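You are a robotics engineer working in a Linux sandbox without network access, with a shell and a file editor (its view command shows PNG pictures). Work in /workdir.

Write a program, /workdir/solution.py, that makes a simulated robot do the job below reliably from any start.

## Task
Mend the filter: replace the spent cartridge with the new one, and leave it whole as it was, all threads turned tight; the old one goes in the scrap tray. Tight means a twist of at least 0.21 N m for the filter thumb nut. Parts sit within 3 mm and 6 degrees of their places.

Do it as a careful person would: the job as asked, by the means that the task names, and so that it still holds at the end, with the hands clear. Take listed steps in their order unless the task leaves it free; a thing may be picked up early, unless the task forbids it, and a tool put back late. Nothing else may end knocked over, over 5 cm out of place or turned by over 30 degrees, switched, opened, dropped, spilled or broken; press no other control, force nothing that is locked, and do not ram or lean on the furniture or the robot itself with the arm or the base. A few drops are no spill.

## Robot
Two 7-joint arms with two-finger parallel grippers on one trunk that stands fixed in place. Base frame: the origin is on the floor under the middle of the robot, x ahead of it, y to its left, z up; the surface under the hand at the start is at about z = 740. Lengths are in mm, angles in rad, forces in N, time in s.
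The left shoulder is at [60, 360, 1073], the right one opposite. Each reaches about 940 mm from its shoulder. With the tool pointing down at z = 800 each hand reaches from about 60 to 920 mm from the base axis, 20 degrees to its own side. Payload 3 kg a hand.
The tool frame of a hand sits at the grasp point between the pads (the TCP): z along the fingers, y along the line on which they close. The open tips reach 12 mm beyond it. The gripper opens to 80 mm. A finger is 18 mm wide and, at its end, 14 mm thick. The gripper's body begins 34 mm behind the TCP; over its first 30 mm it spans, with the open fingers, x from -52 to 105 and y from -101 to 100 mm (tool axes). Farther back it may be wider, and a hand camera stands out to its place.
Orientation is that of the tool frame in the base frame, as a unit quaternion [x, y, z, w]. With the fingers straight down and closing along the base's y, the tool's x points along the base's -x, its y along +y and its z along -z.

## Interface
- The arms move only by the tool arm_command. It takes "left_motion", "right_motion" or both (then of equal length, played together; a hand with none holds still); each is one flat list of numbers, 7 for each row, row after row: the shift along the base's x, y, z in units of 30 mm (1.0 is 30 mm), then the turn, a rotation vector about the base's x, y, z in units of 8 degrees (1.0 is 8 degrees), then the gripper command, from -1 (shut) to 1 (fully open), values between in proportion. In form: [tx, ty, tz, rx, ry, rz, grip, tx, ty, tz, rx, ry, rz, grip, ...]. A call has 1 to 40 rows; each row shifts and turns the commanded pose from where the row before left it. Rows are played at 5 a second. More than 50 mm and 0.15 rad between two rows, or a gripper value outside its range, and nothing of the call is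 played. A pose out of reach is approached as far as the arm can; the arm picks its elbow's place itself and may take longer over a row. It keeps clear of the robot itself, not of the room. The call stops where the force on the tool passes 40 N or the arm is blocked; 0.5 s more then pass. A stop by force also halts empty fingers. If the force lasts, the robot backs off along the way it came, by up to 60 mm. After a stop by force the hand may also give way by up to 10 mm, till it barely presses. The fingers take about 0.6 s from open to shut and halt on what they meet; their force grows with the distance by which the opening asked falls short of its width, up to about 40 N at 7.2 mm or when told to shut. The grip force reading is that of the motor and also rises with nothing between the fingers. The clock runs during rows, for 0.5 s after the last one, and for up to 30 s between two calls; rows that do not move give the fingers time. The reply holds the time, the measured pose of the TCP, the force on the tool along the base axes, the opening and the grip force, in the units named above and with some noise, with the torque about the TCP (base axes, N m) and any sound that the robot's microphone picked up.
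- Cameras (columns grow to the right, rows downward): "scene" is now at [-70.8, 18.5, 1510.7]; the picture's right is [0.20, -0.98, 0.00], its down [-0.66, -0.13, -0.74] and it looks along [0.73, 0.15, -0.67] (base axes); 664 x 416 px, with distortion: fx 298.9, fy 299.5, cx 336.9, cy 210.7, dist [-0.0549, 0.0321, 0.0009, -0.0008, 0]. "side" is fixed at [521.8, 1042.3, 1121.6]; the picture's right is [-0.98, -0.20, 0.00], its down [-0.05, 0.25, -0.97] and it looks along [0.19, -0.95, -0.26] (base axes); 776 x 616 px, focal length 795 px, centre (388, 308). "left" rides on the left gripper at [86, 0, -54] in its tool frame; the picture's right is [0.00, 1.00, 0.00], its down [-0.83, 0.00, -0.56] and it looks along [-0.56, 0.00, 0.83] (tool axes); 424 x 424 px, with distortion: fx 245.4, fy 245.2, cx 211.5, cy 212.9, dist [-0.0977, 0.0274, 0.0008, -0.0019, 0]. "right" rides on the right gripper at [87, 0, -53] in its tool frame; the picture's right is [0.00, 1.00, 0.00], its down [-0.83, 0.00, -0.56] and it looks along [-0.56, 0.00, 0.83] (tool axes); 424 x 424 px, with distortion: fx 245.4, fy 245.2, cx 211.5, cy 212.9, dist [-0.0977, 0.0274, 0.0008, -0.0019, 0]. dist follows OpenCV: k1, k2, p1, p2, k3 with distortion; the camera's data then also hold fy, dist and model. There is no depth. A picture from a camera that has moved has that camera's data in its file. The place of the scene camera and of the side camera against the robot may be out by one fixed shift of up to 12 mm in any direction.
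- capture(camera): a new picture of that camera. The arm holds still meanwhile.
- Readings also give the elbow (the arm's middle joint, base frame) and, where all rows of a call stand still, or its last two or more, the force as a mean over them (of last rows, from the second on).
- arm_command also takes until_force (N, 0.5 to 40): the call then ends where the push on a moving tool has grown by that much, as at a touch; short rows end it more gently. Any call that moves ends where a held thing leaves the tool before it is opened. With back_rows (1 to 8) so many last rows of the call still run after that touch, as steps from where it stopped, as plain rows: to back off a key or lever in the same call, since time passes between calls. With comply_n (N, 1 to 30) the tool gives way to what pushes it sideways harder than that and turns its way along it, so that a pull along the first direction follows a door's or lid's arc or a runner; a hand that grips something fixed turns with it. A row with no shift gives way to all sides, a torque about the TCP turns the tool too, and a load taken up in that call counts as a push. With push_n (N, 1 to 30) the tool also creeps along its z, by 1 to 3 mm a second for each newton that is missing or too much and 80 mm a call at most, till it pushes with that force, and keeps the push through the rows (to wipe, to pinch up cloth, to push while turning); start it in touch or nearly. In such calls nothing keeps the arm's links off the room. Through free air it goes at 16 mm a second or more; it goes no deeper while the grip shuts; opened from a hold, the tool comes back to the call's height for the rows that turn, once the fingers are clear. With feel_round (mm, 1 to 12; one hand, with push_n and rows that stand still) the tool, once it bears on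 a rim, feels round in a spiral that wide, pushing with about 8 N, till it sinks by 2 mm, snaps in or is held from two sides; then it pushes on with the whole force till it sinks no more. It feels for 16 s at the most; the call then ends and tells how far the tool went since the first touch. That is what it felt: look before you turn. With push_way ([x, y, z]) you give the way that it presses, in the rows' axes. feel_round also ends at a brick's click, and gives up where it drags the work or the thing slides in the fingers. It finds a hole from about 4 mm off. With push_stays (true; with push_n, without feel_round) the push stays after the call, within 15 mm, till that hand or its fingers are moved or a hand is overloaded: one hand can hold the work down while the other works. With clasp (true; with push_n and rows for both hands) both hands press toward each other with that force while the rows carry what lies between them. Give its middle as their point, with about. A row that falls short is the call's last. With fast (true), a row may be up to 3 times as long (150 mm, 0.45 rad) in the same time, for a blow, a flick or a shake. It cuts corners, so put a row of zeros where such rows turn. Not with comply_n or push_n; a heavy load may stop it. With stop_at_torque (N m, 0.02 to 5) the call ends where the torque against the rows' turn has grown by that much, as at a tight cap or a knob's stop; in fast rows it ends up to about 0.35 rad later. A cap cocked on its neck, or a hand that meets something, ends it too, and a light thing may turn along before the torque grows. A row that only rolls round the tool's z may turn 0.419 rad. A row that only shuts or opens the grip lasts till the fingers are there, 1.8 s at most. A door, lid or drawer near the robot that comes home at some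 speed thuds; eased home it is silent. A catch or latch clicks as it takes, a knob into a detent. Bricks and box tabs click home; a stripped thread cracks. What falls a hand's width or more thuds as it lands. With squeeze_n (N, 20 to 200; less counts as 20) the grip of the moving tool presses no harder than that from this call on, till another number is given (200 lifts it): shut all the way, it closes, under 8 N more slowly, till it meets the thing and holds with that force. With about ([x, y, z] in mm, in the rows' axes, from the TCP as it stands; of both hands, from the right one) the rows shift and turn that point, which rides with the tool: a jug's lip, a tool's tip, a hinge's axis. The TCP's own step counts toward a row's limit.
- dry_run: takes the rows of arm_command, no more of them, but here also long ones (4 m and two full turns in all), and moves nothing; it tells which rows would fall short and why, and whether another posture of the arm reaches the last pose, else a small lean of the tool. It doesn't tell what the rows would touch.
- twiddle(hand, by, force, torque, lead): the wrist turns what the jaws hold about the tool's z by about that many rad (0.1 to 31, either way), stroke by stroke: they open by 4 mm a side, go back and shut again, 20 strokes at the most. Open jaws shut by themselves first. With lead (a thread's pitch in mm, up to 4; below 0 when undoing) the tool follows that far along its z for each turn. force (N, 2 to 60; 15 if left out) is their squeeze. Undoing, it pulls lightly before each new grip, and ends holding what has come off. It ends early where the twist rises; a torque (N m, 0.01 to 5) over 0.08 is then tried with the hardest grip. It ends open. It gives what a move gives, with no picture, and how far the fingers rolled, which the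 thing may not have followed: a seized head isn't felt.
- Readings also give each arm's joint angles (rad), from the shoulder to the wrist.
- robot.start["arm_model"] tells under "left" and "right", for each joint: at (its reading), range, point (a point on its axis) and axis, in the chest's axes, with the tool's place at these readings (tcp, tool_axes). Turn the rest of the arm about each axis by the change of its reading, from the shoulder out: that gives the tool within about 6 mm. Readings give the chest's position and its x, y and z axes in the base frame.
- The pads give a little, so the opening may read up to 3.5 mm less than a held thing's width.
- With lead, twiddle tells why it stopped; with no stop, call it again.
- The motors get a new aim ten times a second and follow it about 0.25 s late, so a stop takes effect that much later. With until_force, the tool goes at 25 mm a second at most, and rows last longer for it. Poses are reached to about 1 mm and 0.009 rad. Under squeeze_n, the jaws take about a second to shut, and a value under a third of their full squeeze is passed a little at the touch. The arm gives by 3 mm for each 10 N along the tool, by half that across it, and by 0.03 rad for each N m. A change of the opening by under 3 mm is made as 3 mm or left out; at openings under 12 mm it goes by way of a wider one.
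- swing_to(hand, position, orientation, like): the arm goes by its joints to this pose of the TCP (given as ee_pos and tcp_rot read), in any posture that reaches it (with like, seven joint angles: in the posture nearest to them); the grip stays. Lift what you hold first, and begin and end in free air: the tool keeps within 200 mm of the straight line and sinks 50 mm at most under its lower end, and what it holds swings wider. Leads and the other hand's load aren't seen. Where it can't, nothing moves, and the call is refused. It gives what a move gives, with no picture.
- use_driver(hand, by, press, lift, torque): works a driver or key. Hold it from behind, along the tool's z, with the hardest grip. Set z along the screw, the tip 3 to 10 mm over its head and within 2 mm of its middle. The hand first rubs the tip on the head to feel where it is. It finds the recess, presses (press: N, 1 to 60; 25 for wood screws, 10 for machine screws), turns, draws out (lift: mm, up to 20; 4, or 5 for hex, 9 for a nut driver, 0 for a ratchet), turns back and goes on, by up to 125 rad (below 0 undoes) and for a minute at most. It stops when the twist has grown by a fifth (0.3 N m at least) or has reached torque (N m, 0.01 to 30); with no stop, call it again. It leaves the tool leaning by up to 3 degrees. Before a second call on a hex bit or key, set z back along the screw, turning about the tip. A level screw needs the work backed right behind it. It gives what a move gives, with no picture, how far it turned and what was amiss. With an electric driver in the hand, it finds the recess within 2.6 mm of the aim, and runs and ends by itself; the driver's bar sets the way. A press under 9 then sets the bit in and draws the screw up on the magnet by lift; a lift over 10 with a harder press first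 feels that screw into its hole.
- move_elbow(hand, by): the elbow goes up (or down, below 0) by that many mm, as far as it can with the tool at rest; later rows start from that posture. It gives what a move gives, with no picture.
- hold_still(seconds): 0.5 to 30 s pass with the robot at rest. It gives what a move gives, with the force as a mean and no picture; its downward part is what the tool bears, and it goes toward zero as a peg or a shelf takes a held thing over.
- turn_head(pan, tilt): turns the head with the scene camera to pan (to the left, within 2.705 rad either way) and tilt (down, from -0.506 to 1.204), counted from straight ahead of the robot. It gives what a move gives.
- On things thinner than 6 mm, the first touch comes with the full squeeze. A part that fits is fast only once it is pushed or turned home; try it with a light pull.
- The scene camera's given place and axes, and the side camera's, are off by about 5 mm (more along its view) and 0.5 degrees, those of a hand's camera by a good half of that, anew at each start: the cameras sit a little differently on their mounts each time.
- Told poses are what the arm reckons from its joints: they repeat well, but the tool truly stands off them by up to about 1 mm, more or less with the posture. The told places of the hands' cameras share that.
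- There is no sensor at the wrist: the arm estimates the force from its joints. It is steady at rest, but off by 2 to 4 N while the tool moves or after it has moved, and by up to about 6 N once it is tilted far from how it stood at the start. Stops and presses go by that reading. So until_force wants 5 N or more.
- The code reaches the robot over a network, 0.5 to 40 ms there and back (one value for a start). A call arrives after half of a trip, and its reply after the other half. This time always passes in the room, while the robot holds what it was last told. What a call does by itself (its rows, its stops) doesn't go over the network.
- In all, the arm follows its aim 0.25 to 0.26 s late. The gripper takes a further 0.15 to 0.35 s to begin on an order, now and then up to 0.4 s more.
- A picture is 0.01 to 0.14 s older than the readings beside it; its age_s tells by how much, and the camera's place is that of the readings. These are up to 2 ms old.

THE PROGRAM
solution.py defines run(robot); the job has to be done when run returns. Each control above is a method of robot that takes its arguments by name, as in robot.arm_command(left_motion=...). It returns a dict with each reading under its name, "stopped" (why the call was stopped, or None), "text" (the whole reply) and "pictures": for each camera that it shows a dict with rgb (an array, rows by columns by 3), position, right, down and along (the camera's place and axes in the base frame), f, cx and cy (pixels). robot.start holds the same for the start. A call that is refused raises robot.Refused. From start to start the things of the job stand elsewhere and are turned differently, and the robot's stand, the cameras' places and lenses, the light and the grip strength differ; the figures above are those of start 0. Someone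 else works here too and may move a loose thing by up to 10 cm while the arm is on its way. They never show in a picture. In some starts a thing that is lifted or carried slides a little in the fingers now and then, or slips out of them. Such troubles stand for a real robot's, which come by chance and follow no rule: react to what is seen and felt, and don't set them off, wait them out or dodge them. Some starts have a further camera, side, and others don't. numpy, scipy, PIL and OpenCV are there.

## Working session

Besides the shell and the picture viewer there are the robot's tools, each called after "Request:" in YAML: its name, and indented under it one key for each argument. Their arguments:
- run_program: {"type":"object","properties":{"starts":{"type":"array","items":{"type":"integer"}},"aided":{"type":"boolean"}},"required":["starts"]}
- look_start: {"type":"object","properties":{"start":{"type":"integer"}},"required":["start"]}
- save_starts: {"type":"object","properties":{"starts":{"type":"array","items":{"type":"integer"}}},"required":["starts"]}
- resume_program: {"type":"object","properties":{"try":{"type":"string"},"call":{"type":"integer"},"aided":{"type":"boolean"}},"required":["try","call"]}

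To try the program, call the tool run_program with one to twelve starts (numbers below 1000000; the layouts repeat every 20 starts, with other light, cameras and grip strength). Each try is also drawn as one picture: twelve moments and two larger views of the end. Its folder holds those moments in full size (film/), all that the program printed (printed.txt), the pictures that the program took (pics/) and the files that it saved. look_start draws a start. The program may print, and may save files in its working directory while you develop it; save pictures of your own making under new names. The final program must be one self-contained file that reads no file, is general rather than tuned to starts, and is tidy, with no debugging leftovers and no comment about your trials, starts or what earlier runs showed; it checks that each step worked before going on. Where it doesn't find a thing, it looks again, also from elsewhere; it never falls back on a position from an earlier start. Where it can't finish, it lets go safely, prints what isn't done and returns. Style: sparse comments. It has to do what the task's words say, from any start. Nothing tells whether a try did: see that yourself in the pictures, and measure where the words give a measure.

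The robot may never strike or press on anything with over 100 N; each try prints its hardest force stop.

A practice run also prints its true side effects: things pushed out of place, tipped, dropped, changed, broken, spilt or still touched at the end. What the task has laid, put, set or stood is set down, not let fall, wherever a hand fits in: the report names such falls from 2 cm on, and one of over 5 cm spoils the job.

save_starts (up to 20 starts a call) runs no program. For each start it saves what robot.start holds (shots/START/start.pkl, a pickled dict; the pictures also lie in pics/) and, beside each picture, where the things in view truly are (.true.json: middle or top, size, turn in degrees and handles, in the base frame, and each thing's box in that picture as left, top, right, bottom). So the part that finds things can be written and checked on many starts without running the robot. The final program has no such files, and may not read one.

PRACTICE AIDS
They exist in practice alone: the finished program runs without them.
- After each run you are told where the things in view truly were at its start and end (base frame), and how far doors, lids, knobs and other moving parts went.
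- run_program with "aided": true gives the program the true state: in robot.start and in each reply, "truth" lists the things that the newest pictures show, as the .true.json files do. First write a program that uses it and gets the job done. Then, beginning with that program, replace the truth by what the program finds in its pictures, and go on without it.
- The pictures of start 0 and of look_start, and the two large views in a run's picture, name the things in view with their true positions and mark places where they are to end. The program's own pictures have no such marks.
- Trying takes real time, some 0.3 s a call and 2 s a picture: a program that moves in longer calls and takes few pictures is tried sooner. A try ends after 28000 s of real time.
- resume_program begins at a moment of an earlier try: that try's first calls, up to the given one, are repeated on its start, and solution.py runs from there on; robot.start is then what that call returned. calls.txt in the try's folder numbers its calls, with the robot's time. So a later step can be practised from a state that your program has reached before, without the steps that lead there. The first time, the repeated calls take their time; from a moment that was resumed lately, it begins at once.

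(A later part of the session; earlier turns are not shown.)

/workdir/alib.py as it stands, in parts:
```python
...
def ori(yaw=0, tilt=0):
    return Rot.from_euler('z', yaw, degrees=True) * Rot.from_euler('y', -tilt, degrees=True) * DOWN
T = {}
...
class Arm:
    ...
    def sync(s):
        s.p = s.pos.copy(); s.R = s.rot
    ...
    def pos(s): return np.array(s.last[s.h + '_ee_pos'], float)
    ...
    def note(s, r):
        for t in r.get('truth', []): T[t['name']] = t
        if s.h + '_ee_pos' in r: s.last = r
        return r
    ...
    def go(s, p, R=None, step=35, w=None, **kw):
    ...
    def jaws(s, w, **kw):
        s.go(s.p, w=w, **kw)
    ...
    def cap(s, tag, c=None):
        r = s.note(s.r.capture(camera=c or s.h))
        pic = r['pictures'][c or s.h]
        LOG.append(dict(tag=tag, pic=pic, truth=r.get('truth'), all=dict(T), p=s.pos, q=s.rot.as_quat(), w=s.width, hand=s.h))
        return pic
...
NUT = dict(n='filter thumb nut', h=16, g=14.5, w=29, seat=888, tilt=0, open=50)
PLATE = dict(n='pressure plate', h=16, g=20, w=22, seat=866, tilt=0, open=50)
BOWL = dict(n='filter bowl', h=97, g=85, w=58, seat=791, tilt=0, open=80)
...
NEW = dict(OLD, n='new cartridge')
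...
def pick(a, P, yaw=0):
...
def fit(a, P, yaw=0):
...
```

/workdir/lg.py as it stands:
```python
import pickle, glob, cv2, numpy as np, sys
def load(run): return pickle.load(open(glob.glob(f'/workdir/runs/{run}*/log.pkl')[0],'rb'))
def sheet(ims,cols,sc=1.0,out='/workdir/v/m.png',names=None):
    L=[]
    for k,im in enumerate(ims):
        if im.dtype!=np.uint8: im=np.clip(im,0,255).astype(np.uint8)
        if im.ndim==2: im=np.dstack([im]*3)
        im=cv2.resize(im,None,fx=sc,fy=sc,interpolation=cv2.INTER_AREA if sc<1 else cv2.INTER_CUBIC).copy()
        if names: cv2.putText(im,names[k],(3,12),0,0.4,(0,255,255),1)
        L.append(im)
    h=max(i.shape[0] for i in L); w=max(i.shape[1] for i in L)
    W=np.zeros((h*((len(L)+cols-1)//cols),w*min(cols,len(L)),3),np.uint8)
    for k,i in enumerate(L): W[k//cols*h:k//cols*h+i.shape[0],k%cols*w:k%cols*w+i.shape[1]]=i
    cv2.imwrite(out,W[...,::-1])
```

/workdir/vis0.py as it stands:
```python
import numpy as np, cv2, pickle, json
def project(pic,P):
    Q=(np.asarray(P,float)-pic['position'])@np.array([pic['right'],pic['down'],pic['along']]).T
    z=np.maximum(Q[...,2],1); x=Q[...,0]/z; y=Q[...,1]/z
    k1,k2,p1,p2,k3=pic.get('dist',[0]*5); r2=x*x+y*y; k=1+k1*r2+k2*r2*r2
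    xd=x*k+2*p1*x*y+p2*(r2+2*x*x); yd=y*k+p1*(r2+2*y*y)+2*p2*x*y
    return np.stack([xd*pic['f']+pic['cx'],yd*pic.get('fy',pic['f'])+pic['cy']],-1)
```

```bash
cd /workdir; grep -E " (31[0-9])\.[0-9] s" runs/006_start1/calls.txt | tr '\n' ';'; grep -E " (30[0-9])\.[0-9] s" runs/006_start1/calls.txt | tr '\n' ';'
cat > e.py <<'EOF'
def run(robot):
    a=Arm(robot,'left'); a.w=0
    def txt(): return [l[:150] for l in a.last['text'].split('\n') if not l.startswith(('left','right','chest','head','clock'))]
    def trial(P,R):
        for off in ((1.5,0),(0,-2),(-3,0),(2.8,2.8)):
            a.cap('x'); f=np.array(T['filter head']['centre']); d=np.array(T[P['n']]['centre'])-a.pos
            xy=f[:2]+off
            a.go([*xy,912+P['g']],R)
            while a.p[2] > P['seat'] + P['g'] - 4:
                if a.go([*xy, max(a.p[2] - 90, P['seat'] + P['g'] - 5)], step=2.5, until_force=7): break
            z=a.pos[2]-P['g']; print(P['n'],off,'inhand',d[:2].round(1),'foot',round(z,1),a.last['left_ft_force'])
            if z>(P['seat']+3 if P is not NUT else 899):
                t=a.last['clock']
                a.note(robot.arm_command(left_motion=[0,0,0,0,0,0,-1]*3,push_n=10,feel_round=5,push_way=[0,0,-1])); a.sync()
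                print('   feel',round(a.last['clock']-t,1),'foot',round(a.pos[2]-P['g'],1),(a.pos[:2]-f[:2]).round(1),a.last['left_ft_force'],txt())
            a.cap('x'); t=T[P['n']]; print('   ',t['centre'],t['tilt'],(np.array(t['centre'])-a.pos).round(1),'head',f,T['filter head']['centre'])
            a.go([*a.p[:2],920+P['g']],step=10)
    def seat(P,yaw=0):
        fit(a,P,yaw); a.jaws(P['open']); a.go([a.p[0], a.p[1], 945], step=15); a.go(a.p, ori()); a.cap('x')
    R=a.rot; trial(NEW,R); seat(NEW,-17)
    for P in (PLATE,BOWL,NUT):
        pick(a,P); f=T['filter head']['centre']; a.go([*f[:2],925+P['g']]); trial(P,ori()); seat(P)
EOF
cat alib.py e.py > solution.py
```

```text
107 315.3 s arm_command;108 319.0 s arm_command;109 319.0 s capture;100 301.1 s arm_command;101 302.2 s arm_command;102 304.9 s arm_command;103 304.9 s capture;104 306.7 s arm_command;105 306.7 s capture;106 307.4 s arm_command;
```

Request:
resume_program:
  try: "006_start1"
  call: 105
  aided: true

```text
start 1: the program ran to its end; ended at 616 s after 181 calls; force stops 0; side effects: none; picture: runs/009_start1/film.png
truly, at the start (base frame, mm): filter head middle [663.0, 43.0, 828.0], turned -88.0 degrees; new cartridge middle [543.0, -105.0, 786.0], turned -67.0 degrees; pressure plate middle [663.0, 43.0, 874.0], turned -88.0 degrees; filter bowl middle [663.0, 43.0, 840.0], turned -88.0 degrees; filter thumb nut middle [663.0, 43.0, 896.0], turned -88.0 degrees; spent cartridge middle [663.0, 43.0, 828.0], turned -88.0 degrees; scrap top [614.0, 239.0, 753.0], turned -91.0 degrees; scrap tray middle [614.0, 239.0, 764.0], turned -91.0 degrees
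truly, at the end (base frame, mm): filter head middle [658.0, 47.0, 828.0], turned -87.0 degrees; new cartridge middle [659.0, 47.0, 828.0], turned -49.0 degrees; pressure plate middle [659.0, 47.0, 874.0], turned -86.0 degrees; filter bowl middle [658.0, 48.0, 840.0], turned -87.0 degrees; filter thumb nut middle [658.0, 47.0, 904.0], turned -88.0 degrees; spent cartridge middle [610.0, 240.0, 790.0], turned -78.0 degrees; scrap top [615.0, 239.0, 753.0], turned -91.0 degrees; filter parts board middle [651.0, 39.0, 744.0], turned -91.0 degrees; scrap tray middle [615.0, 239.0, 764.0], turned -91.0 degrees; water filter leaflet middle [902.0, 222.0, 873.0], turned -93.0 degrees
2 -36.5]
fit filter bowl t 559.6 [664.8, 43.3, 877.2] F [-0.8, 1.8, -0.1] Tz -0.06 w 57.4 ['stopped in row 15 (left hand): the force on the tool changed by as muc']
   truth fit filter bowl [665.0, 43.0, 840.0] -88.0 1 in hand [  0.2  -0.3 -37.2]
   foot 792.2 seat 791
   truth around filter thumb nut [412.0, 53.0, 748.0] -89.0 0 in hand [ 0.2  0.5 -7.1]
grip filter thumb nut t 571.7 [411.9, 52.5, 755.0] F [0.2, 1.8, -0.9] Tz -0.2 w 28.1 []
   truth high filter thumb nut [412.0, 52.0, 933.0] -89.0 0 in hand [ 0.1 -0.6 -6.8]
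filter thumb nut (1.5, 0) inhand [ 0.6 -0.6] foot 906.2 [-0.5, 1.8, -0.5]
   feel 3.9 foot 896.3 [0.  0.4] [0.2, 1.1, 0.2] ['the left tool went since the first touch: [-1.7, 0.1, -9.7]', 'stopped in row 3 (left hand): it sank and bears again, or is held from two sides; the commanded pose is now the measured one']
    [664.0, 43.0, 904.0] 0 [ 0.  -0.4 -6.8] head [664.  43. 828.] [664.0, 43.0, 828.0]
filter thumb nut (0, -2) inhand [ 0.2 -0.7] foot 906.7 [-0.3, 1.7, -0.1]
   feel 4.8 foot 896.4 [-0.3  0.6] [-0.9, 0.9, -0.8] ['the left tool went since the first touch: [-0.8, 3.2, -10.4]', 'stopped in row 3 (left hand): it sank and bears again, or is held from two sides; the commanded pose is now the measured one']
    [662.0, 44.0, 904.0] 0 [ 0.3 -0.6 -6.9] head [662.  44. 828.] [662.0, 44.0, 828.0]
filter thumb nut (-3, 0) inhand [ 0.2 -0.3] foot 905.5 [2.5, 2.2, -0.5]
   feel 3.0 foot 896.2 [-0.2  0.1] [0.0, 2.7, 1.4] ['the left tool went since the first touch: [1.3, 0.0, -9.2]', 'stopped in row 3 (left hand): it sank and bears again, or is held from two sides; the commanded pose is now the measured one']
    [660.0, 46.0, 904.0] 0 [ 0.2 -0.1 -6.7] head [660.  46. 828.] [660.0, 46.0, 828.0]
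filter thumb nut (2.8, 2.8) inhand [ 1. -1.] foot 907.0 [0.1, 0.9, -0.5]
   feel 5.2 foot 896.6 [-0.8  0.8] [-0.3, 0.6, -1.6] ['the left tool went since the first touch: [-3.2, -2.0, -10.5]', 'stopped in row 3 (left hand): it sank and bears again, or is held from two sides; the commanded pose is now the measured one']
    [659.0, 46.0, 904.0] 0 [ 0.8 -0.8 -7.1] head [659.  46. 828.] [659.0, 46.0, 828.0]
   truth tofit filter thumb nut [659.0, 47.0, 932.0] -88.0 0 in hand [ 0.4 -0.3 -7. ]
fit filter thumb nut t 613.3 [657.6, 47.4, 910.8] F [-0.3, 2.2, -0.6] Tz -0.11 w 28.1 ['stopped in row 9 (left hand): the force on the tool changed by as much']
   truth fit filter thumb nut [658.0, 47.0, 904.0] -88.0 0 in hand [ 0.4 -0.4 -6.8]
   foot 896.3 seat 888
```

```bash
cd /workdir; grep -v "truth" runs/009_start1/printed.txt | cut -c1-260
```

```text
new cartridge (1.5, 0) inhand [ 0.3 -0.9] foot 790.9 [0.4, 0.4, 0.8]
    [664.0, 43.0, 829.0] 0 [  0.1  -0.6 -22.9] head [663.  43. 828.] [663.0, 43.0, 828.0]
new cartridge (0, -2) inhand [-0.3 -0.5] foot 880.2 [1.5, 1.7, 0.3]
   feel 12.6 foot 799.8 [ 0.2 -1.1] [-0.4, 4.5, 0.7] []
    [663.0, 41.0, 838.0] 0 [ -0.2  -0.9 -22.8] head [663.  43. 828.] [663.0, 42.0, 828.0]
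new cartridge (-3, 0) inhand [ 0.3 -0.6] foot 904.0 [1.2, 2.8, 3.0]
   feel 8.3 foot 823.4 [0.6 1.7] [0.7, 1.0, 0.2] ['the left tool went since the first touch: [2.6, 1.1, -79.8]']
    [663.0, 43.0, 861.0] 2 [ -0.6  -0.7 -23.4] head [663.  42. 828.] [663.0, 42.0, 828.0]
new cartridge (2.8, 2.8) inhand [-0.6 -1.5] foot 790.8 [-3.0, 0.1, 0.8]
    [664.0, 43.0, 829.0] 0 [ -0.4  -0.4 -22.8] head [663.  42. 828.] [663.0, 42.0, 828.0]
fit new cartridge t 385.1 [663.1, 42.2, 851.9] F [0.3, 1.8, 1.1] Tz -0.41 w 41.4 ['stopped in row 15 (left hand): the force on the tool changed by as muc']
   foot 790.9 seat 791
grip pressure plate t 398.2 [413.7, 120.9, 760.3] F [0.1, 1.1, -0.1] Tz -0.39 w 23.2 []
pressure plate (1.5, 0) inhand [0.  0.1] foot 904.8 [-1.0, 1.7, -0.3]
   feel 4.9 foot 866.3 [0.5 0.5] [-0.8, 2.5, -0.2] ['the left tool went since the first touch: [-0.9, 0.4, -38.5]', 'stopped in row 3 (left hand): it sank and bears again, or is held from two sides; the commanded pose is now the measured one']
    [664.0, 42.0, 874.0] 0 [  0.5  -0.5 -12.3] head [663.  42. 828.] [663.0, 42.0, 828.0]
pressure plate (0, -2) inhand [ 0.3 -0.8] foot 904.8 [-0.8, 0.9, -0.8]
   feel 4.2 foot 865.9 [0.2 0.1] [-1.0, 1.7, 1.7] ['the left tool went since the first touch: [-0.3, 0.9, -38.7]', 'stopped in row 3 (left hand): it sank and bears again, or is held from two sides; the commanded pose is now the measured one']
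    [663.0, 42.0, 874.0] 0 [ -0.2  -0.1 -11.9] head [663.  42. 828.] [663.0, 42.0, 828.0]
pressure plate (-3, 0) inhand [-0.3 -0.7] foot 904.4 [1.9, 1.9, 0.3]
   feel 4.6 foot 866.0 [0.  0.9] [-1.2, 1.9, -0.4] ['the left tool went since the first touch: [1.9, 0.4, -38.7]', 'stopped in row 3 (left hand): it sank and bears again, or is held from two sides; the commanded pose is now the measured one']
    [663.0, 42.0, 874.0] 0 [  0.   -0.9 -12. ] head [663.  42. 828.] [663.0, 42.0, 828.0]
pressure plate (2.8, 2.8) inhand [ 0.6 -0.6] foot 904.9 [-1.8, 0.6, 1.3]
   feel 4.6 foot 865.9 [0.9 1.7] [0.5, 0.3, -1.4] ['the left tool went since the first touch: [-1.3, -0.2, -38.9]', 'stopped in row 3 (left hand): it sank and bears again, or is held from two sides; the commanded pose is now the measured one']
    [664.0, 43.0, 874.0] 0 [  0.1  -0.7 -11.9] head [663.  42. 828.] [663.0, 42.0, 828.0]
fit pressure plate t 448.3 [663.6, 42.2, 886.2] F [0.8, 1.0, 0.5] Tz -0.33 w 22.8 ['stopped in row 21 (left hand): the force on the tool changed by as muc']
   foot 866.2 seat 866
grip filter bowl t 460.8 [413.6, 273.2, 825.9] F [-0.4, 1.3, -0.2] Tz -0.23 w 57.4 []
filter bowl (1.5, 0) inhand [ 0.6 -0.3] foot 812.2 [-1.3, 2.7, -0.4]
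   feel 11.7 foot 791.7 [1.8 1.7] [1.0, 1.6, -0.4] ['the left tool went since the first touch: [0.4, 1.6, -0.1]', 'stopped in row 3 (left hand): it sank and bears again, or is held from two sides; the commanded pose is now the measured one']
    [665.0, 43.0, 840.0] 0 [  0.2  -0.7 -36.7] head [663.  42. 828.] [664.0, 43.0, 828.0]
filter bowl (0, -2) inhand [ 0.3 -0.8] foot 812.8 [-0.8, 3.6, -0.5]
   feel 3.1 foot 791.7 [ 0.2 -0.4] [-0.4, 1.5, 0.2] ['the left tool went since the first touch: [-0.1, 0.5, -20.4]', 'stopped in row 3 (left hand): it sank and bears again, or is held from two sides; the commanded pose is now the measured one']
    [664.0, 42.0, 840.0] 0 [ -0.2  -0.6 -36.7] head [664.  43. 828.] [664.0, 43.0, 828.0]
filter bowl (-3, 0) inhand [ 0.9 -0.7] foot 812.7 [2.5, 0.6, 0.5]
   feel 3.2 foot 791.7 [0.  0.4] [0.0, 1.1, 0.4] ['the left tool went since the first touch: [1.5, 0.3, -20.5]', 'stopped in row 3 (left hand): it sank and bears again, or is held from two sides; the commanded pose is now the measured one']
    [664.0, 43.0, 840.0] 0 [  0.   -0.4 -36.7] head [664.  43. 828.] [664.0, 43.0, 828.0]
filter bowl (2.8, 2.8) inhand [-0.1 -0.8] foot 813.8 [-1.1, 0.4, -0.3]
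   feel 3.6 foot 791.7 [0.6 1.6] [-1.4, 1.1, 0.0] ['the left tool went since the first touch: [-2.0, -0.2, -21.7]', 'stopped in row 3 (left hand): it sank and bears again, or is held from two sides; the commanded pose is now the measured one']
    [665.0, 44.0, 840.0] 0 [  0.4  -0.6 -36.7] head [664.  43. 828.] [664.0, 43.0, 828.0]
fit filter bowl t 559.6 [664.8, 43.3, 877.2] F [-0.8, 1.8, -0.1] Tz -0.06 w 57.4 ['stopped in row 15 (left hand): the force on the tool changed by as muc']
   foot 792.2 seat 791
grip filter thumb nut t 571.7 [411.9, 52.5, 755.0] F [0.2, 1.8, -0.9] Tz -0.2 w 28.1 []
filter thumb nut (1.5, 0) inhand [ 0.6 -0.6] foot 906.2 [-0.5, 1.8, -0.5]
   feel 3.9 foot 896.3 [0.  0.4] [0.2, 1.1, 0.2] ['the left tool went since the first touch: [-1.7, 0.1, -9.7]', 'stopped in row 3 (left hand): it sank and bears again, or is held from two sides; the commanded pose is now the measured one']
    [664.0, 43.0, 904.0] 0 [ 0.  -0.4 -6.8] head [664.  43. 828.] [664.0, 43.0, 828.0]
filter thumb nut (0, -2) inhand [ 0.2 -0.7] foot 906.7 [-0.3, 1.7, -0.1]
   feel 4.8 foot 896.4 [-0.3  0.6] [-0.9, 0.9, -0.8] ['the left tool went since the first touch: [-0.8, 3.2, -10.4]', 'stopped in row 3 (left hand): it sank and bears again, or is held from two sides; the commanded pose is now the measured one']
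    [662.0, 44.0, 904.0] 0 [ 0.3 -0.6 -6.9] head [662.  44. 828.] [662.0, 44.0, 828.0]
filter thumb nut (-3, 0) inhand [ 0.2 -0.3] foot 905.5 [2.5, 2.2, -0.5]
   feel 3.0 foot 896.2 [-0.2  0.1] [0.0, 2.7, 1.4] ['the left tool went since the first touch: [1.3, 0.0, -9.2]', 'stopped in row 3 (left hand): it sank and bears again, or is held from two sides; the commanded pose is now the measured one']
    [660.0, 46.0, 904.0] 0 [ 0.2 -0.1 -6.7] head [660.  46. 828.] [660.0, 46.0, 828.0]
filter thumb nut (2.8, 2.8) inhand [ 1. -1.] foot 907.0 [0.1, 0.9, -0.5]
   feel 5.2 foot 896.6 [-0.8  0.8] [-0.3, 0.6, -1.6] ['the left tool went since the first touch: [-3.2, -2.0, -10.5]', 'stopped in row 3 (left hand): it sank and bears again, or is held from two sides; the commanded pose is now the measured one']
    [659.0, 46.0, 904.0] 0 [ 0.8 -0.8 -7.1] head [659.  46. 828.] [659.0, 46.0, 828.0]
fit filter thumb nut t 613.3 [657.6, 47.4, 910.8] F [-0.3, 2.2, -0.6] Tz -0.11 w 28.1 ['stopped in row 9 (left hand): the force on the tool changed by as much']
   foot 896.3 seat 888
```

```bash
cd /workdir; python3 -c "
from lg import *
from vis0 import project
ims=[];nm=[]
def add(r,tag,name,k=-1,half=45):
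    e=[e for e in load(r) if e['tag']==tag][k]; p=e['pic']
    c=np.array(e['all'][name]['centre']); uv=project(p,c); s=p['f']/((c-p['position'])@p['along'])*half
    M=np.array([[s/190,0,uv[0]-s],[0,s/190,uv[1]-s]])
    im=cv2.warpAffine(p['rgb'],M,(380,380),flags=cv2.INTER_CUBIC|cv2.WARP_INVERSE_MAP)
    ims.append(255*(im/255.)**0.7); nm.append(r[4:]+' '+tag)
add('006_start2','far filter bowl','filter bowl',half=70);add('006_start1','near filter bowl','filter bowl',half=70);add('006_start4','near filter bowl','filter bowl',half=70);add('006_start3','slip filter bowl','filter bowl',half=70)
add('006_start1','around pressure plate','pressure plate',half=30);add('006_start1','around filter thumb nut','filter thumb nut',half=25);add('006_start1','near new cartridge','new cartridge',half=60);add('006_start1','calib','filter head',k=3,half=90)
sheet(ims,4,1,names=nm)
"
```

```text
(no output)
```

View /workdir/v/m.png

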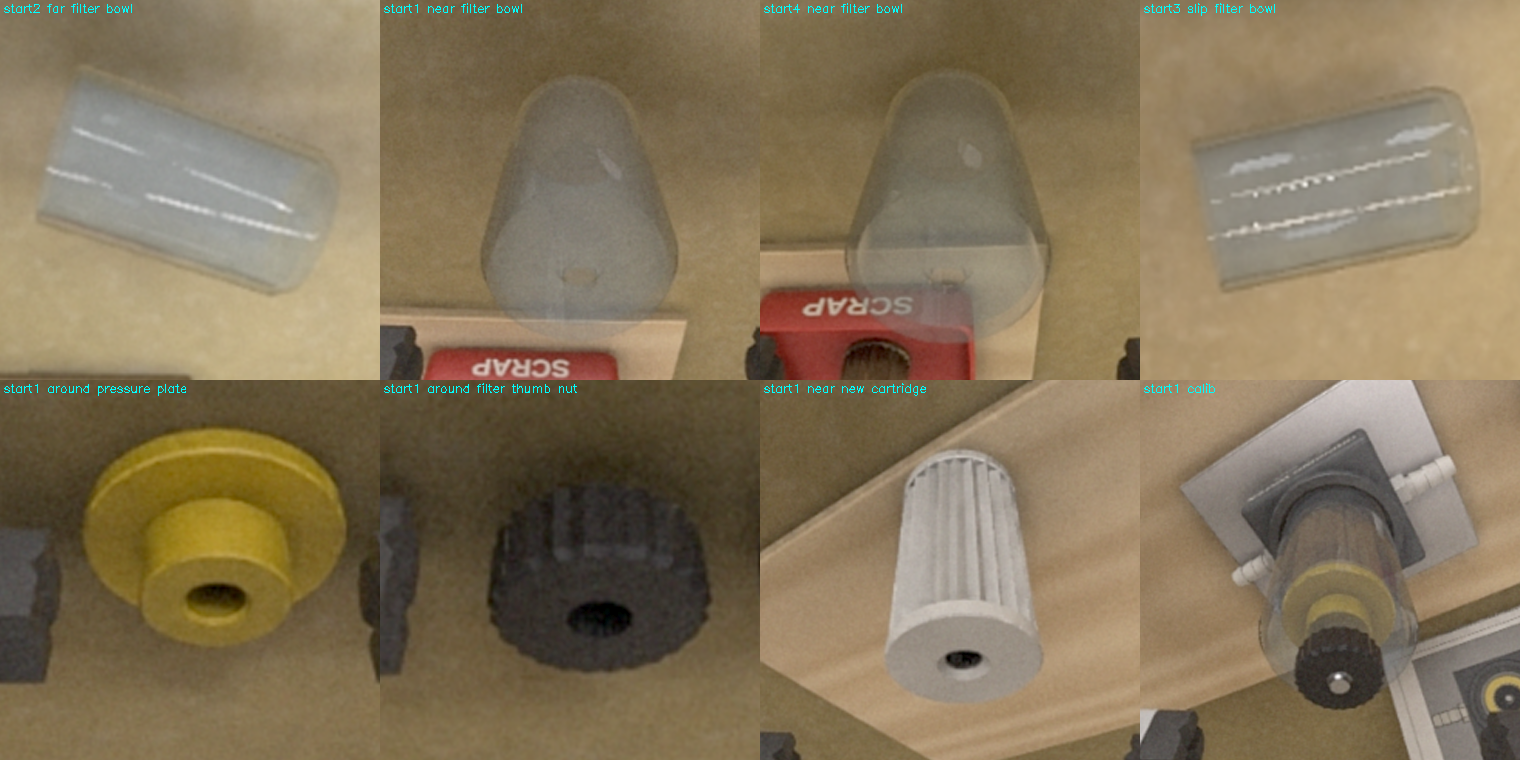

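```bash
cd /workdir; ls; ls runs; cat a1.py
```

```text
a1.py
alib.py
common.py
e.py
lg.py
mont.py
pics
runs
shots
solution.py
start0
v
vis0.py
002_start0
003_start0
004_start0
005_start0
006_start1
006_start2
006_start3
006_start4
007_start1
008_start1
009_start1
import pickle
import numpy as np
from scipy.spatial.transform import Rotation as Rot

DOWN = Rot.from_quat([0, 1, 0, 0])
UP = np.array([0, 0, 1.0])
SH = {'left': np.array([60, 360, 1073.]), 'right': np.array([60, -360, 1073.])}
def ori(yaw=0, tilt=0):
    return Rot.from_euler('z', yaw, degrees=True) * Rot.from_euler('y', -tilt, degrees=True) * DOWN
T = {}
class Slip(Exception): pass
LOG = []
class Arm:
    def __init__(s, robot, h):
        s.r = robot; s.h = h; s.last = robot.start; s.w = 80.0; s.sync()
    def sync(s):
        s.p = s.pos.copy(); s.R = s.rot
    @property
    def pos(s): return np.array(s.last[s.h + '_ee_pos'], float)
    @property
    def rot(s): return Rot.from_quat(s.last[s.h + '_tcp_rot'])
    @property
    def width(s): return s.last[s.h + '_gripper_width']
    def note(s, r):
        for t in r.get('truth', []): T[t['name']] = t
        if s.h + '_ee_pos' in r: s.last = r
        return r
    def show(s, tag=''):
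        r = s.last; h = s.h
        extra = [l[:70] for l in r['text'].split('\n') if not l.startswith(('left', 'right', 'chest', 'head', 'clock'))]
        print(tag, 't', r['clock'], r[h + '_ee_pos'], 'F', r[h + '_ft_force'], 'w', s.width, extra)
    def go(s, p, R=None, step=35, w=None, **kw):
        R = s.R if R is None else R
        p = np.array(p, float)
        d = p - s.p; rv = (R * s.R.inv()).as_rotvec()
        n = min(40, max(1, int(np.ceil(max(np.linalg.norm(d) / step, np.linalg.norm(rv) / 0.14)))))
        if w is not None: s.w = w
        row = list(d / n / 30) + list(rv / n / np.radians(8)) + [s.w / 40 - 1]
        r = s.note(s.r.arm_command(**{s.h + '_motion': [float(x) for x in row] * n}, **kw))
        if r['stopped']:
            k = np.clip((s.pos - s.p) @ d / max(d @ d, 1e-6), 0, 1)
            s.p = s.p + k * d; s.R = Rot.from_rotvec(rv * k) * s.R
            if 'left the tool' in r['stopped']: s.show('SLIP'); s.sync(); raise Slip()
            if 'passed its limit' in r['stopped'] or 'until_force' not in kw: s.show('STOP'); raise Exception('stop')
        else:
            s.p = p; s.R = R
            if np.linalg.norm(d) > 3:
                s.p = p + 0.5 * (s.pos - p); s.R = Rot.from_rotvec(0.5 * (s.rot * R.inv()).as_rotvec()) * R
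        return r['stopped']
    def jaws(s, w, **kw):
        s.go(s.p, w=w, **kw)
    def over(s, p, R, z=960, **kw):
        if s.p[2] < z - 1: s.go([s.p[0], s.p[1], z])
        s.go([p[0], p[1], max(z, p[2])], R, **kw)
        if p[2] < z: s.go(p)
    def cap(s, tag, c=None):
        r = s.note(s.r.capture(camera=c or s.h))
        pic = r['pictures'][c or s.h]
        LOG.append(dict(tag=tag, pic=pic, truth=r.get('truth'), all=dict(T), p=s.pos, q=s.rot.as_quat(), w=s.width, hand=s.h))
        return pic
    def tr(s, n, tag=''):
        t = T[n]; c = np.array(t['centre'])
        print('   truth', tag, n, t['centre'], t['yaw'], t['tilt'], 'in hand', np.round(c - s.pos, 1))
        return c

NUT = dict(n='filter thumb nut', h=16, g=14.5, w=29, seat=888, tilt=0, open=50)
PLATE = dict(n='pressure plate', h=16, g=20, w=22, seat=866, tilt=0, open=50)
BOWL = dict(n='filter bowl', h=97, g=85, w=58, seat=791, tilt=0, open=80)
OLD = dict(n='spent cartridge', h=75, g=61, w=42, seat=791, tilt=45, open=70)
NEW = dict(OLD, n='new cartridge')

def bearing(h, p):
    d = np.array(p[:2]) - SH[h][:2]
    return np.degrees(np.arctan2(d[1], d[0]))

def pick(a, P, yaw=0):
    for i in range(4):
        c = np.array(T[P['n']]['centre']); foot = c[2] - P['h'] / 2
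        top = max(foot + P['h'], 906 if foot > 780 else 0)
        if not P['tilt'] or foot < 780:
            if i == 0:
                a.over([c[0], c[1], top + 120], ori(yaw, 15 if P['tilt'] else 0), w=80); a.cap('far ' + P['n'])
                c = np.array(T[P['n']]['centre'])
            a.go([c[0], c[1], top + 35], ori(yaw, 15 if P['tilt'] else 0), w=80); a.cap('near ' + P['n'])
        c2 = np.array(T[P['n']]['centre'])
        if np.linalg.norm(c2 - c) < 3: break
        print('MOVED', P['n'], c, c2)
    if P['tilt']:
        a.over([c[0], c[1], top + 35], ori(yaw, P['tilt']), z=top + 35, w=P['open']); a.cap('tilted ' + P['n'])
    if a.go([c[0], c[1], foot + P['g']], w=P['open'], step=5, until_force=7): a.show('HIT'); raise Exception('hit')
    a.cap('around ' + P['n']); a.tr(P['n'], 'around')
    a.jaws(0, squeeze_n=40); a.show('grip ' + P['n'])
    a.go(a.p + 15 * UP, step=5)
    a.go([a.p[0], a.p[1], 925 + P['g']], step=15); a.cap('high ' + P['n']); a.tr(P['n'], 'high')
    if a.width < 5: a.show('SLIP unseen'); raise Slip()

def put(a, P, xy, z, yaw=0):
    a.over([xy[0], xy[1], z + P['g'] + 20], ori(yaw, P['tilt']), z=925 + P['g']); a.cap('toput ' + P['n']); a.tr(P['n'], 'toput')
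    a.go(a.p - 28 * UP, step=1.5, until_force=6); a.show('put ' + P['n'])
    a.jaws(P['open']); a.go([a.p[0], a.p[1], z + P['h'] + 35], step=15); a.cap('left ' + P['n']); a.tr(P['n'], 'put')

def fit(a, P, yaw=0):
    f = np.array(T['filter head']['centre'])
    a.over([f[0], f[1], 925 + P['g']], ori(yaw, P['tilt']), z=925 + P['g']); a.cap('tofit ' + P['n']); a.tr(P['n'], 'tofit')
    f = np.array(T['filter head']['centre'])
    a.go([f[0], f[1], 912 + P['g']])
    while a.p[2] > P['seat'] + P['g'] - 4:
        if a.go([f[0], f[1], max(a.p[2] - 90, P['seat'] + P['g'] - 5)], step=2.5, until_force=7): break
    a.show('fit ' + P['n']); a.cap('fit ' + P['n']); a.tr(P['n'], 'fit'); print('   foot', a.pos[2] - P['g'], 'seat', P['seat'])

def job(robot):
    for t in robot.start['truth']: T[t['name']] = t
    f = np.array(T['filter head']['centre']); tray = np.array(T['scrap tray']['centre']); new = np.array(T['new cartridge']['centre'])
    def cost(h):
        d = lambda p: np.linalg.norm((p - SH[h])[:2])
        return max(d(f), d(tray) - 80, d(new) - 60)
    h = min(SH, key=cost); o = 'left' if h == 'right' else 'right'
    print('hand', h, cost(h), f, new)
    a = Arm(robot, h); b = Arm(robot, o); sg = 1 if h == 'left' else -1
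    b.go([320, -sg * 340, 1150], ori()); a.go([420, sg * 340, 1150], ori()); a.cap('scene', 'scene')
    a.go([f[0] - 60, f[1], 1080], ori()); a.cap('survey')
    y0 = bearing(h, f)
    for yaw, dz, dx in ((0, 110, 0), (y0 + 75, 110, 0), (y0 + 75, 30, 0), (y0, 30, 0), (y0 - 75, 30, 0), (y0 - 75, 110, 0), (0, 30, 0)):
        a.go([f[0], f[1], 904 + dz], ori(yaw)); a.cap('calib')
    a.go([f[0], f[1], 902.5], w=45, step=5, until_force=7)
    for i in range(3):
        r = a.note(robot.twiddle(hand=h, by=-31.0, force=30, lead=-1.25)); a.show('undo')
        if r['stopped']: break
    a.sync(); a.w = 0
    a.cap('off'); a.tr(NUT['n'], 'off'); a.tr('filter head')
    px = f[0] - 250
    def again(P, first, rest):
        for i in range(3):
            try:
                (first if i == 0 and first else lambda: pick(a, P, (y0 * 0.6 if P is OLD else bearing(h, new) * 0.8) if P['tilt'] else 0))(); rest(); return
            except Slip:
                robot.hold_still(seconds=2.0); a.go([a.p[0], a.p[1], 1030], ori(), w=80); a.cap('slip ' + P['n']); a.cap('slip scene', 'scene'); a.tr(P['n'], 'slipped')
                if T[P['n']]['tilt'] > 8: raise Exception('fell over')
    def lift():
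        a.go(a.p + 30 * UP, step=8, squeeze_n=40); a.cap('high nut'); a.tr(NUT['n'], 'high')
    def done(P, yaw=0):
        fit(a, P, yaw)
        if abs(T[P['n']]['centre'][2] - P['h'] / 2 - P['seat']) > 2 and P is not NUT: raise Exception('not seated')
        if P is not NUT:
            a.jaws(P['open']); a.go([a.p[0], a.p[1], 945], step=15); a.go(a.p, ori()); a.cap('done ' + P['n']); a.tr(P['n'], 'done')
    again(NUT, lift, lambda: put(a, NUT, [px, f[1] + 10], 740))
    again(BOWL, None, lambda: put(a, BOWL, [px, f[1] + 230], 740))
    again(PLATE, None, lambda: put(a, PLATE, [px, f[1] + 80], 740))
    tray = np.array(T['scrap tray']['centre'])
    again(OLD, None, lambda: put(a, OLD, tray, 753, bearing(h, tray) * 0.5))
    a.over([f[0], f[1], 945], ori(), w=80); a.cap('rod')
    again(NEW, None, lambda: done(NEW, y0 * 0.6))
    for P in (PLATE, BOWL, NUT):
        again(P, None, lambda: done(P))
    for i in range(3):
        r = a.note(robot.twiddle(hand=h, by=31.0, force=30, lead=1.25, torque=0.33)); a.show('do'); print(r['text'].split('\n')[-1:])
        a.cap('screw'); a.tr(NUT['n'])
        if r['stopped']: break
    a.sync(); a.jaws(70); a.go(a.p + 40 * UP, step=15); a.go(a.p, ori()); a.cap('end'); a.go(a.p + 60 * UP)

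def run(robot):
    try: job(robot)
    except Exception as e: print('FAIL', repr(e))
    finally: pickle.dump(LOG, open('log.pkl', 'wb'))
```

```bash
cd /workdir; cat vis0.py lg.py mont.py; python -c "
import pickle
s=pickle.load(open('shots/0/start.pkl','rb'))
print(s.keys()); 
import json
print(json.dumps(s['arm_model'])[:2500])
print(s['text'][:1500])
"; cat shots/0/pics/000_scene.true.json | head -c 3000
```

```text
import numpy as np, cv2, pickle, json
def project(pic,P):
    Q=(np.asarray(P,float)-pic['position'])@np.array([pic['right'],pic['down'],pic['along']]).T
    z=np.maximum(Q[...,2],1); x=Q[...,0]/z; y=Q[...,1]/z
    k1,k2,p1,p2,k3=pic.get('dist',[0]*5); r2=x*x+y*y; k=1+k1*r2+k2*r2*r2
    xd=x*k+2*p1*x*y+p2*(r2+2*x*x); yd=y*k+p1*(r2+2*y*y)+2*p2*x*y
    return np.stack([xd*pic['f']+pic['cx'],yd*pic.get('fy',pic['f'])+pic['cy']],-1)
import pickle, glob, cv2, numpy as np, sys
def load(run): return pickle.load(open(glob.glob(f'/workdir/runs/{run}*/log.pkl')[0],'rb'))
def sheet(ims,cols,sc=1.0,out='/workdir/v/m.png',names=None):
    L=[]
    for k,im in enumerate(ims):
        if im.dtype!=np.uint8: im=np.clip(im,0,255).astype(np.uint8)
        if im.ndim==2: im=np.dstack([im]*3)
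        im=cv2.resize(im,None,fx=sc,fy=sc,interpolation=cv2.INTER_AREA if sc<1 else cv2.INTER_CUBIC).copy()
        if names: cv2.putText(im,names[k],(3,12),0,0.4,(0,255,255),1)
        L.append(im)
    h=max(i.shape[0] for i in L); w=max(i.shape[1] for i in L)
    W=np.zeros((h*((len(L)+cols-1)//cols),w*min(cols,len(L)),3),np.uint8)
    for k,i in enumerate(L): W[k//cols*h:k//cols*h+i.shape[0],k%cols*w:k%cols*w+i.shape[1]]=i
    cv2.imwrite(out,W[...,::-1])
import sys
from PIL import Image, ImageDraw
out=sys.argv[1]; sc=float(sys.argv[2]); cols=int(sys.argv[3]); fs=sys.argv[4:]
ims=[Image.open(f).convert('RGB') for f in fs]
ims=[i.resize((int(i.width*sc),int(i.height*sc)),Image.LANCZOS) for i in ims]
w=max(i.width for i in ims); h=max(i.height for i in ims)
W=Image.new('RGB',(w*min(cols,len(ims)),h*((len(ims)+cols-1)//cols)))
for k,i in enumerate(ims):
    ImageDraw.Draw(i).text((3,3),'/'.join(fs[k].split('/')[-3:]),fill=(255,255,0))
    W.paste(i,((k%cols)*w,(k//cols)*h))
W.save(out)
dict_keys(['stopped', 'text', 'clock', 'left_ee_pos', 'left_tcp_rot', 'left_ft_force', 'left_torque', 'left_gripper_width', 'left_gripper_force', 'left_joint angles', 'left_elbow', 'right_ee_pos', 'right_tcp_rot', 'right_ft_force', 'right_torque', 'right_gripper_width', 'right_gripper_force', 'right_joint angles', 'right_elbow', 'chest position', 'chest axes', 'head pan, tilt', 'pictures', 'arm_model'])
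{"left": {"at": [0.085, -0.35657, 0.13387, 2.4555, 0.05376, 1.03917, 0.18326], "range": [[-2.86234, 2.86234], [-1.72788, 1.72788], [-2.86234, 2.86234], [0.10472, 3.03687], [-2.86234, 2.86234], [-0.57596, 3.12414], [-3.64774, 2.07694]], "point": [[60.0, 360.0, 0.0], [60.0, 360.0, 0.0], [-49.9, 369.4, 296.1], [25.5, 351.9, 324.7], [391.4, 279.6, 201.4], [391.4, 279.6, 201.4], [478.0, 263.6, 94.5]], "axis": [[0.0, 0.0, -1.0], [0.0848, 0.9964, 0.0], [0.3478, -0.0296, -0.9371], [0.2087, 0.9769, 0.0466], [-0.8481, 0.157, 0.5059], [0.1822, 0.9833, 0.0002], [-0.0011, 0.0, 1.0]], "slides": [false, false, false, false, false, false, false], "tcp": [478.1, 263.6, -5.5], "tool_axes": [[-1.0, -0.0001, -0.0011], [-0.0001, 1.0, 0.0], [0.0011, 0.0, -1.0]]}, "right": {"at": [0.28117, 0.17191, 0.09809, 1.73887, -0.01798, 1.23185, 0.38362], "range": [[-2.86234, 2.86234], [-1.72788, 1.72788], [-2.86234, 2.86234], [0.10472, 3.03687], [-2.86234, 2.86234], [-0.57596, 3.12414], [-3.64774, 2.07694]], "point": [[60.0, -360.0, 0.0], [60.0, -360.0, 0.0], [112.0, -345.0, 311.3], [187.4, -314.8, 297.3], [549.2, -170.3, 247.3], [549.2, -170.3, 247.3], [630.8, -137.3, 140.3]], "axis": [[0.0, 0.0, 1.0], [-0.2775, 0.9607, 0.0], [0.1644, 0.0475, 0.9852], [-0.3689, 0.9293, 0.0168], [0.8744, 0.3531, -0.3327], [-0.3745, 0.9272, -0.0002], [-0.0002, -0.0003, -1.0]], "slides": [false, false, false, false, false, false, false], "tcp": [630.7, -137.4, 40.3], "tool_axes": [[-1.0, -0.0002, 0.0002], [-0.0002, 1.0, -0.0003], [-0.0002, -0.0003, -1.0]]}}
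clock: 0.0
left_ee_pos: [478.0, 263.8, 1067.5]
left_tcp_rot: [0.0, 1.0, 0.0, 0.001]
left_ft_force: [0.0, 0.0, 0.0]
left_torque: [0.0, 0.0, 0.0]
left_gripper_width: 79.9
left_gripper_force: 0.0
left_joint angles: [0.086, -0.356, 0.134, 2.456, 0.054, 1.038, 0.183]
left_elbow: [25.0, 351.8, 1397.9]
right_ee_pos: [630.7, -137.1, 1113.3]
right_tcp_rot: [0.0, 1.0, 0.0, 0.0]
right_ft_force: [0.0, 0.0, 0.0]
right_torque: [0.0, 0.0, 0.0]
right_gripper_width: 79.9
right_gripper_force: 0.1
right_joint angles: [0.281, 0.173, 0.098, 1.738, -0.017, 1.232, 0.384]
right_elbow: [188.1, -314.8, 1370.2]
chest position: [0.1, 0.0, 1072.9]
chest axes: [[1.0, 0.0004, 0.0], [-0.0004, 1.0, 0.0], [0.0, 0.0, 1.0]]
head pan, tilt: [0.197, 0.737]
{"time_s": 0.0, "things": [{"name": "filter head", "centre": [711.0, 113.0, 828.0], "size": [150.0, 130.0, 157.0], "yaw": -67.0, "tilt": 0, "foot_top_z": [749.0, 906.0], "box": [331, 190, 379, 240]}, {"name": "new cartridge", "centre": [637.0, -82.0, 786.0], "size": [42.0, 42.0, 75.0], "yaw": -92.0, "tilt": 0, "foot_top_z": [749.0, 824.0], "box": [402, 228, 418, 252]}, {"name": "pressure plate", "centre": [711.0, 113.0, 874.0], "size": [44.0, 44.0, 16.0], "yaw": -67.0, "tilt": 0, "foot_top_z": [866.0, 882.0], "box": [349, 195, 363, 204]}, {"name": "filter bowl", "centre": [711.0, 113.0, 840.0], "size": [58.0, 58.0, 97.0], "yaw": -67.0, "tilt": 0, "foot_top_z": [791.0, 888.0], "box": [347, 192, 364, 221]}, {"name": "filter thumb nut", "centre": [711.0, 113.0, 896.0], "size": [29.0, 29.0, 16.0], "yaw": -67.0, "tilt": 0, "foot_top_z": [888.0, 904.0], "box": [352, 188, 361, 196]}, {"name": "spent cartridge", "centre": [711.0, 113.0, 828.0], "size": [42.0, 42.0, 75.0], "yaw": -67.0, "tilt": 0, "foot_top_z": [791.0, 866.0], "box": [349, 201, 362, 220]}, {"name":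 "scrap", "top": [639.0, 322.0, 753.0], "size": [114.0, 114.0], "yaw": -85.0}, {"name": "scrap tray", "centre": [639.0, 322.0, 764.0], "size": [120.0, 120.0, 30.0], "yaw": -85.0, "tilt": 0, "foot_top_z": [749.0, 779.0], "box": [272, 212, 313, 243]}, {"name": "filter parts board", "centre": [697.0, 126.0, 744.0], "size": [600.0, 250.0, 9.0], "yaw": -85.0, "tilt": 0, "foot_top_z": [740.0, 749.0], "box": [260, 199, 439, 262]}]}
```

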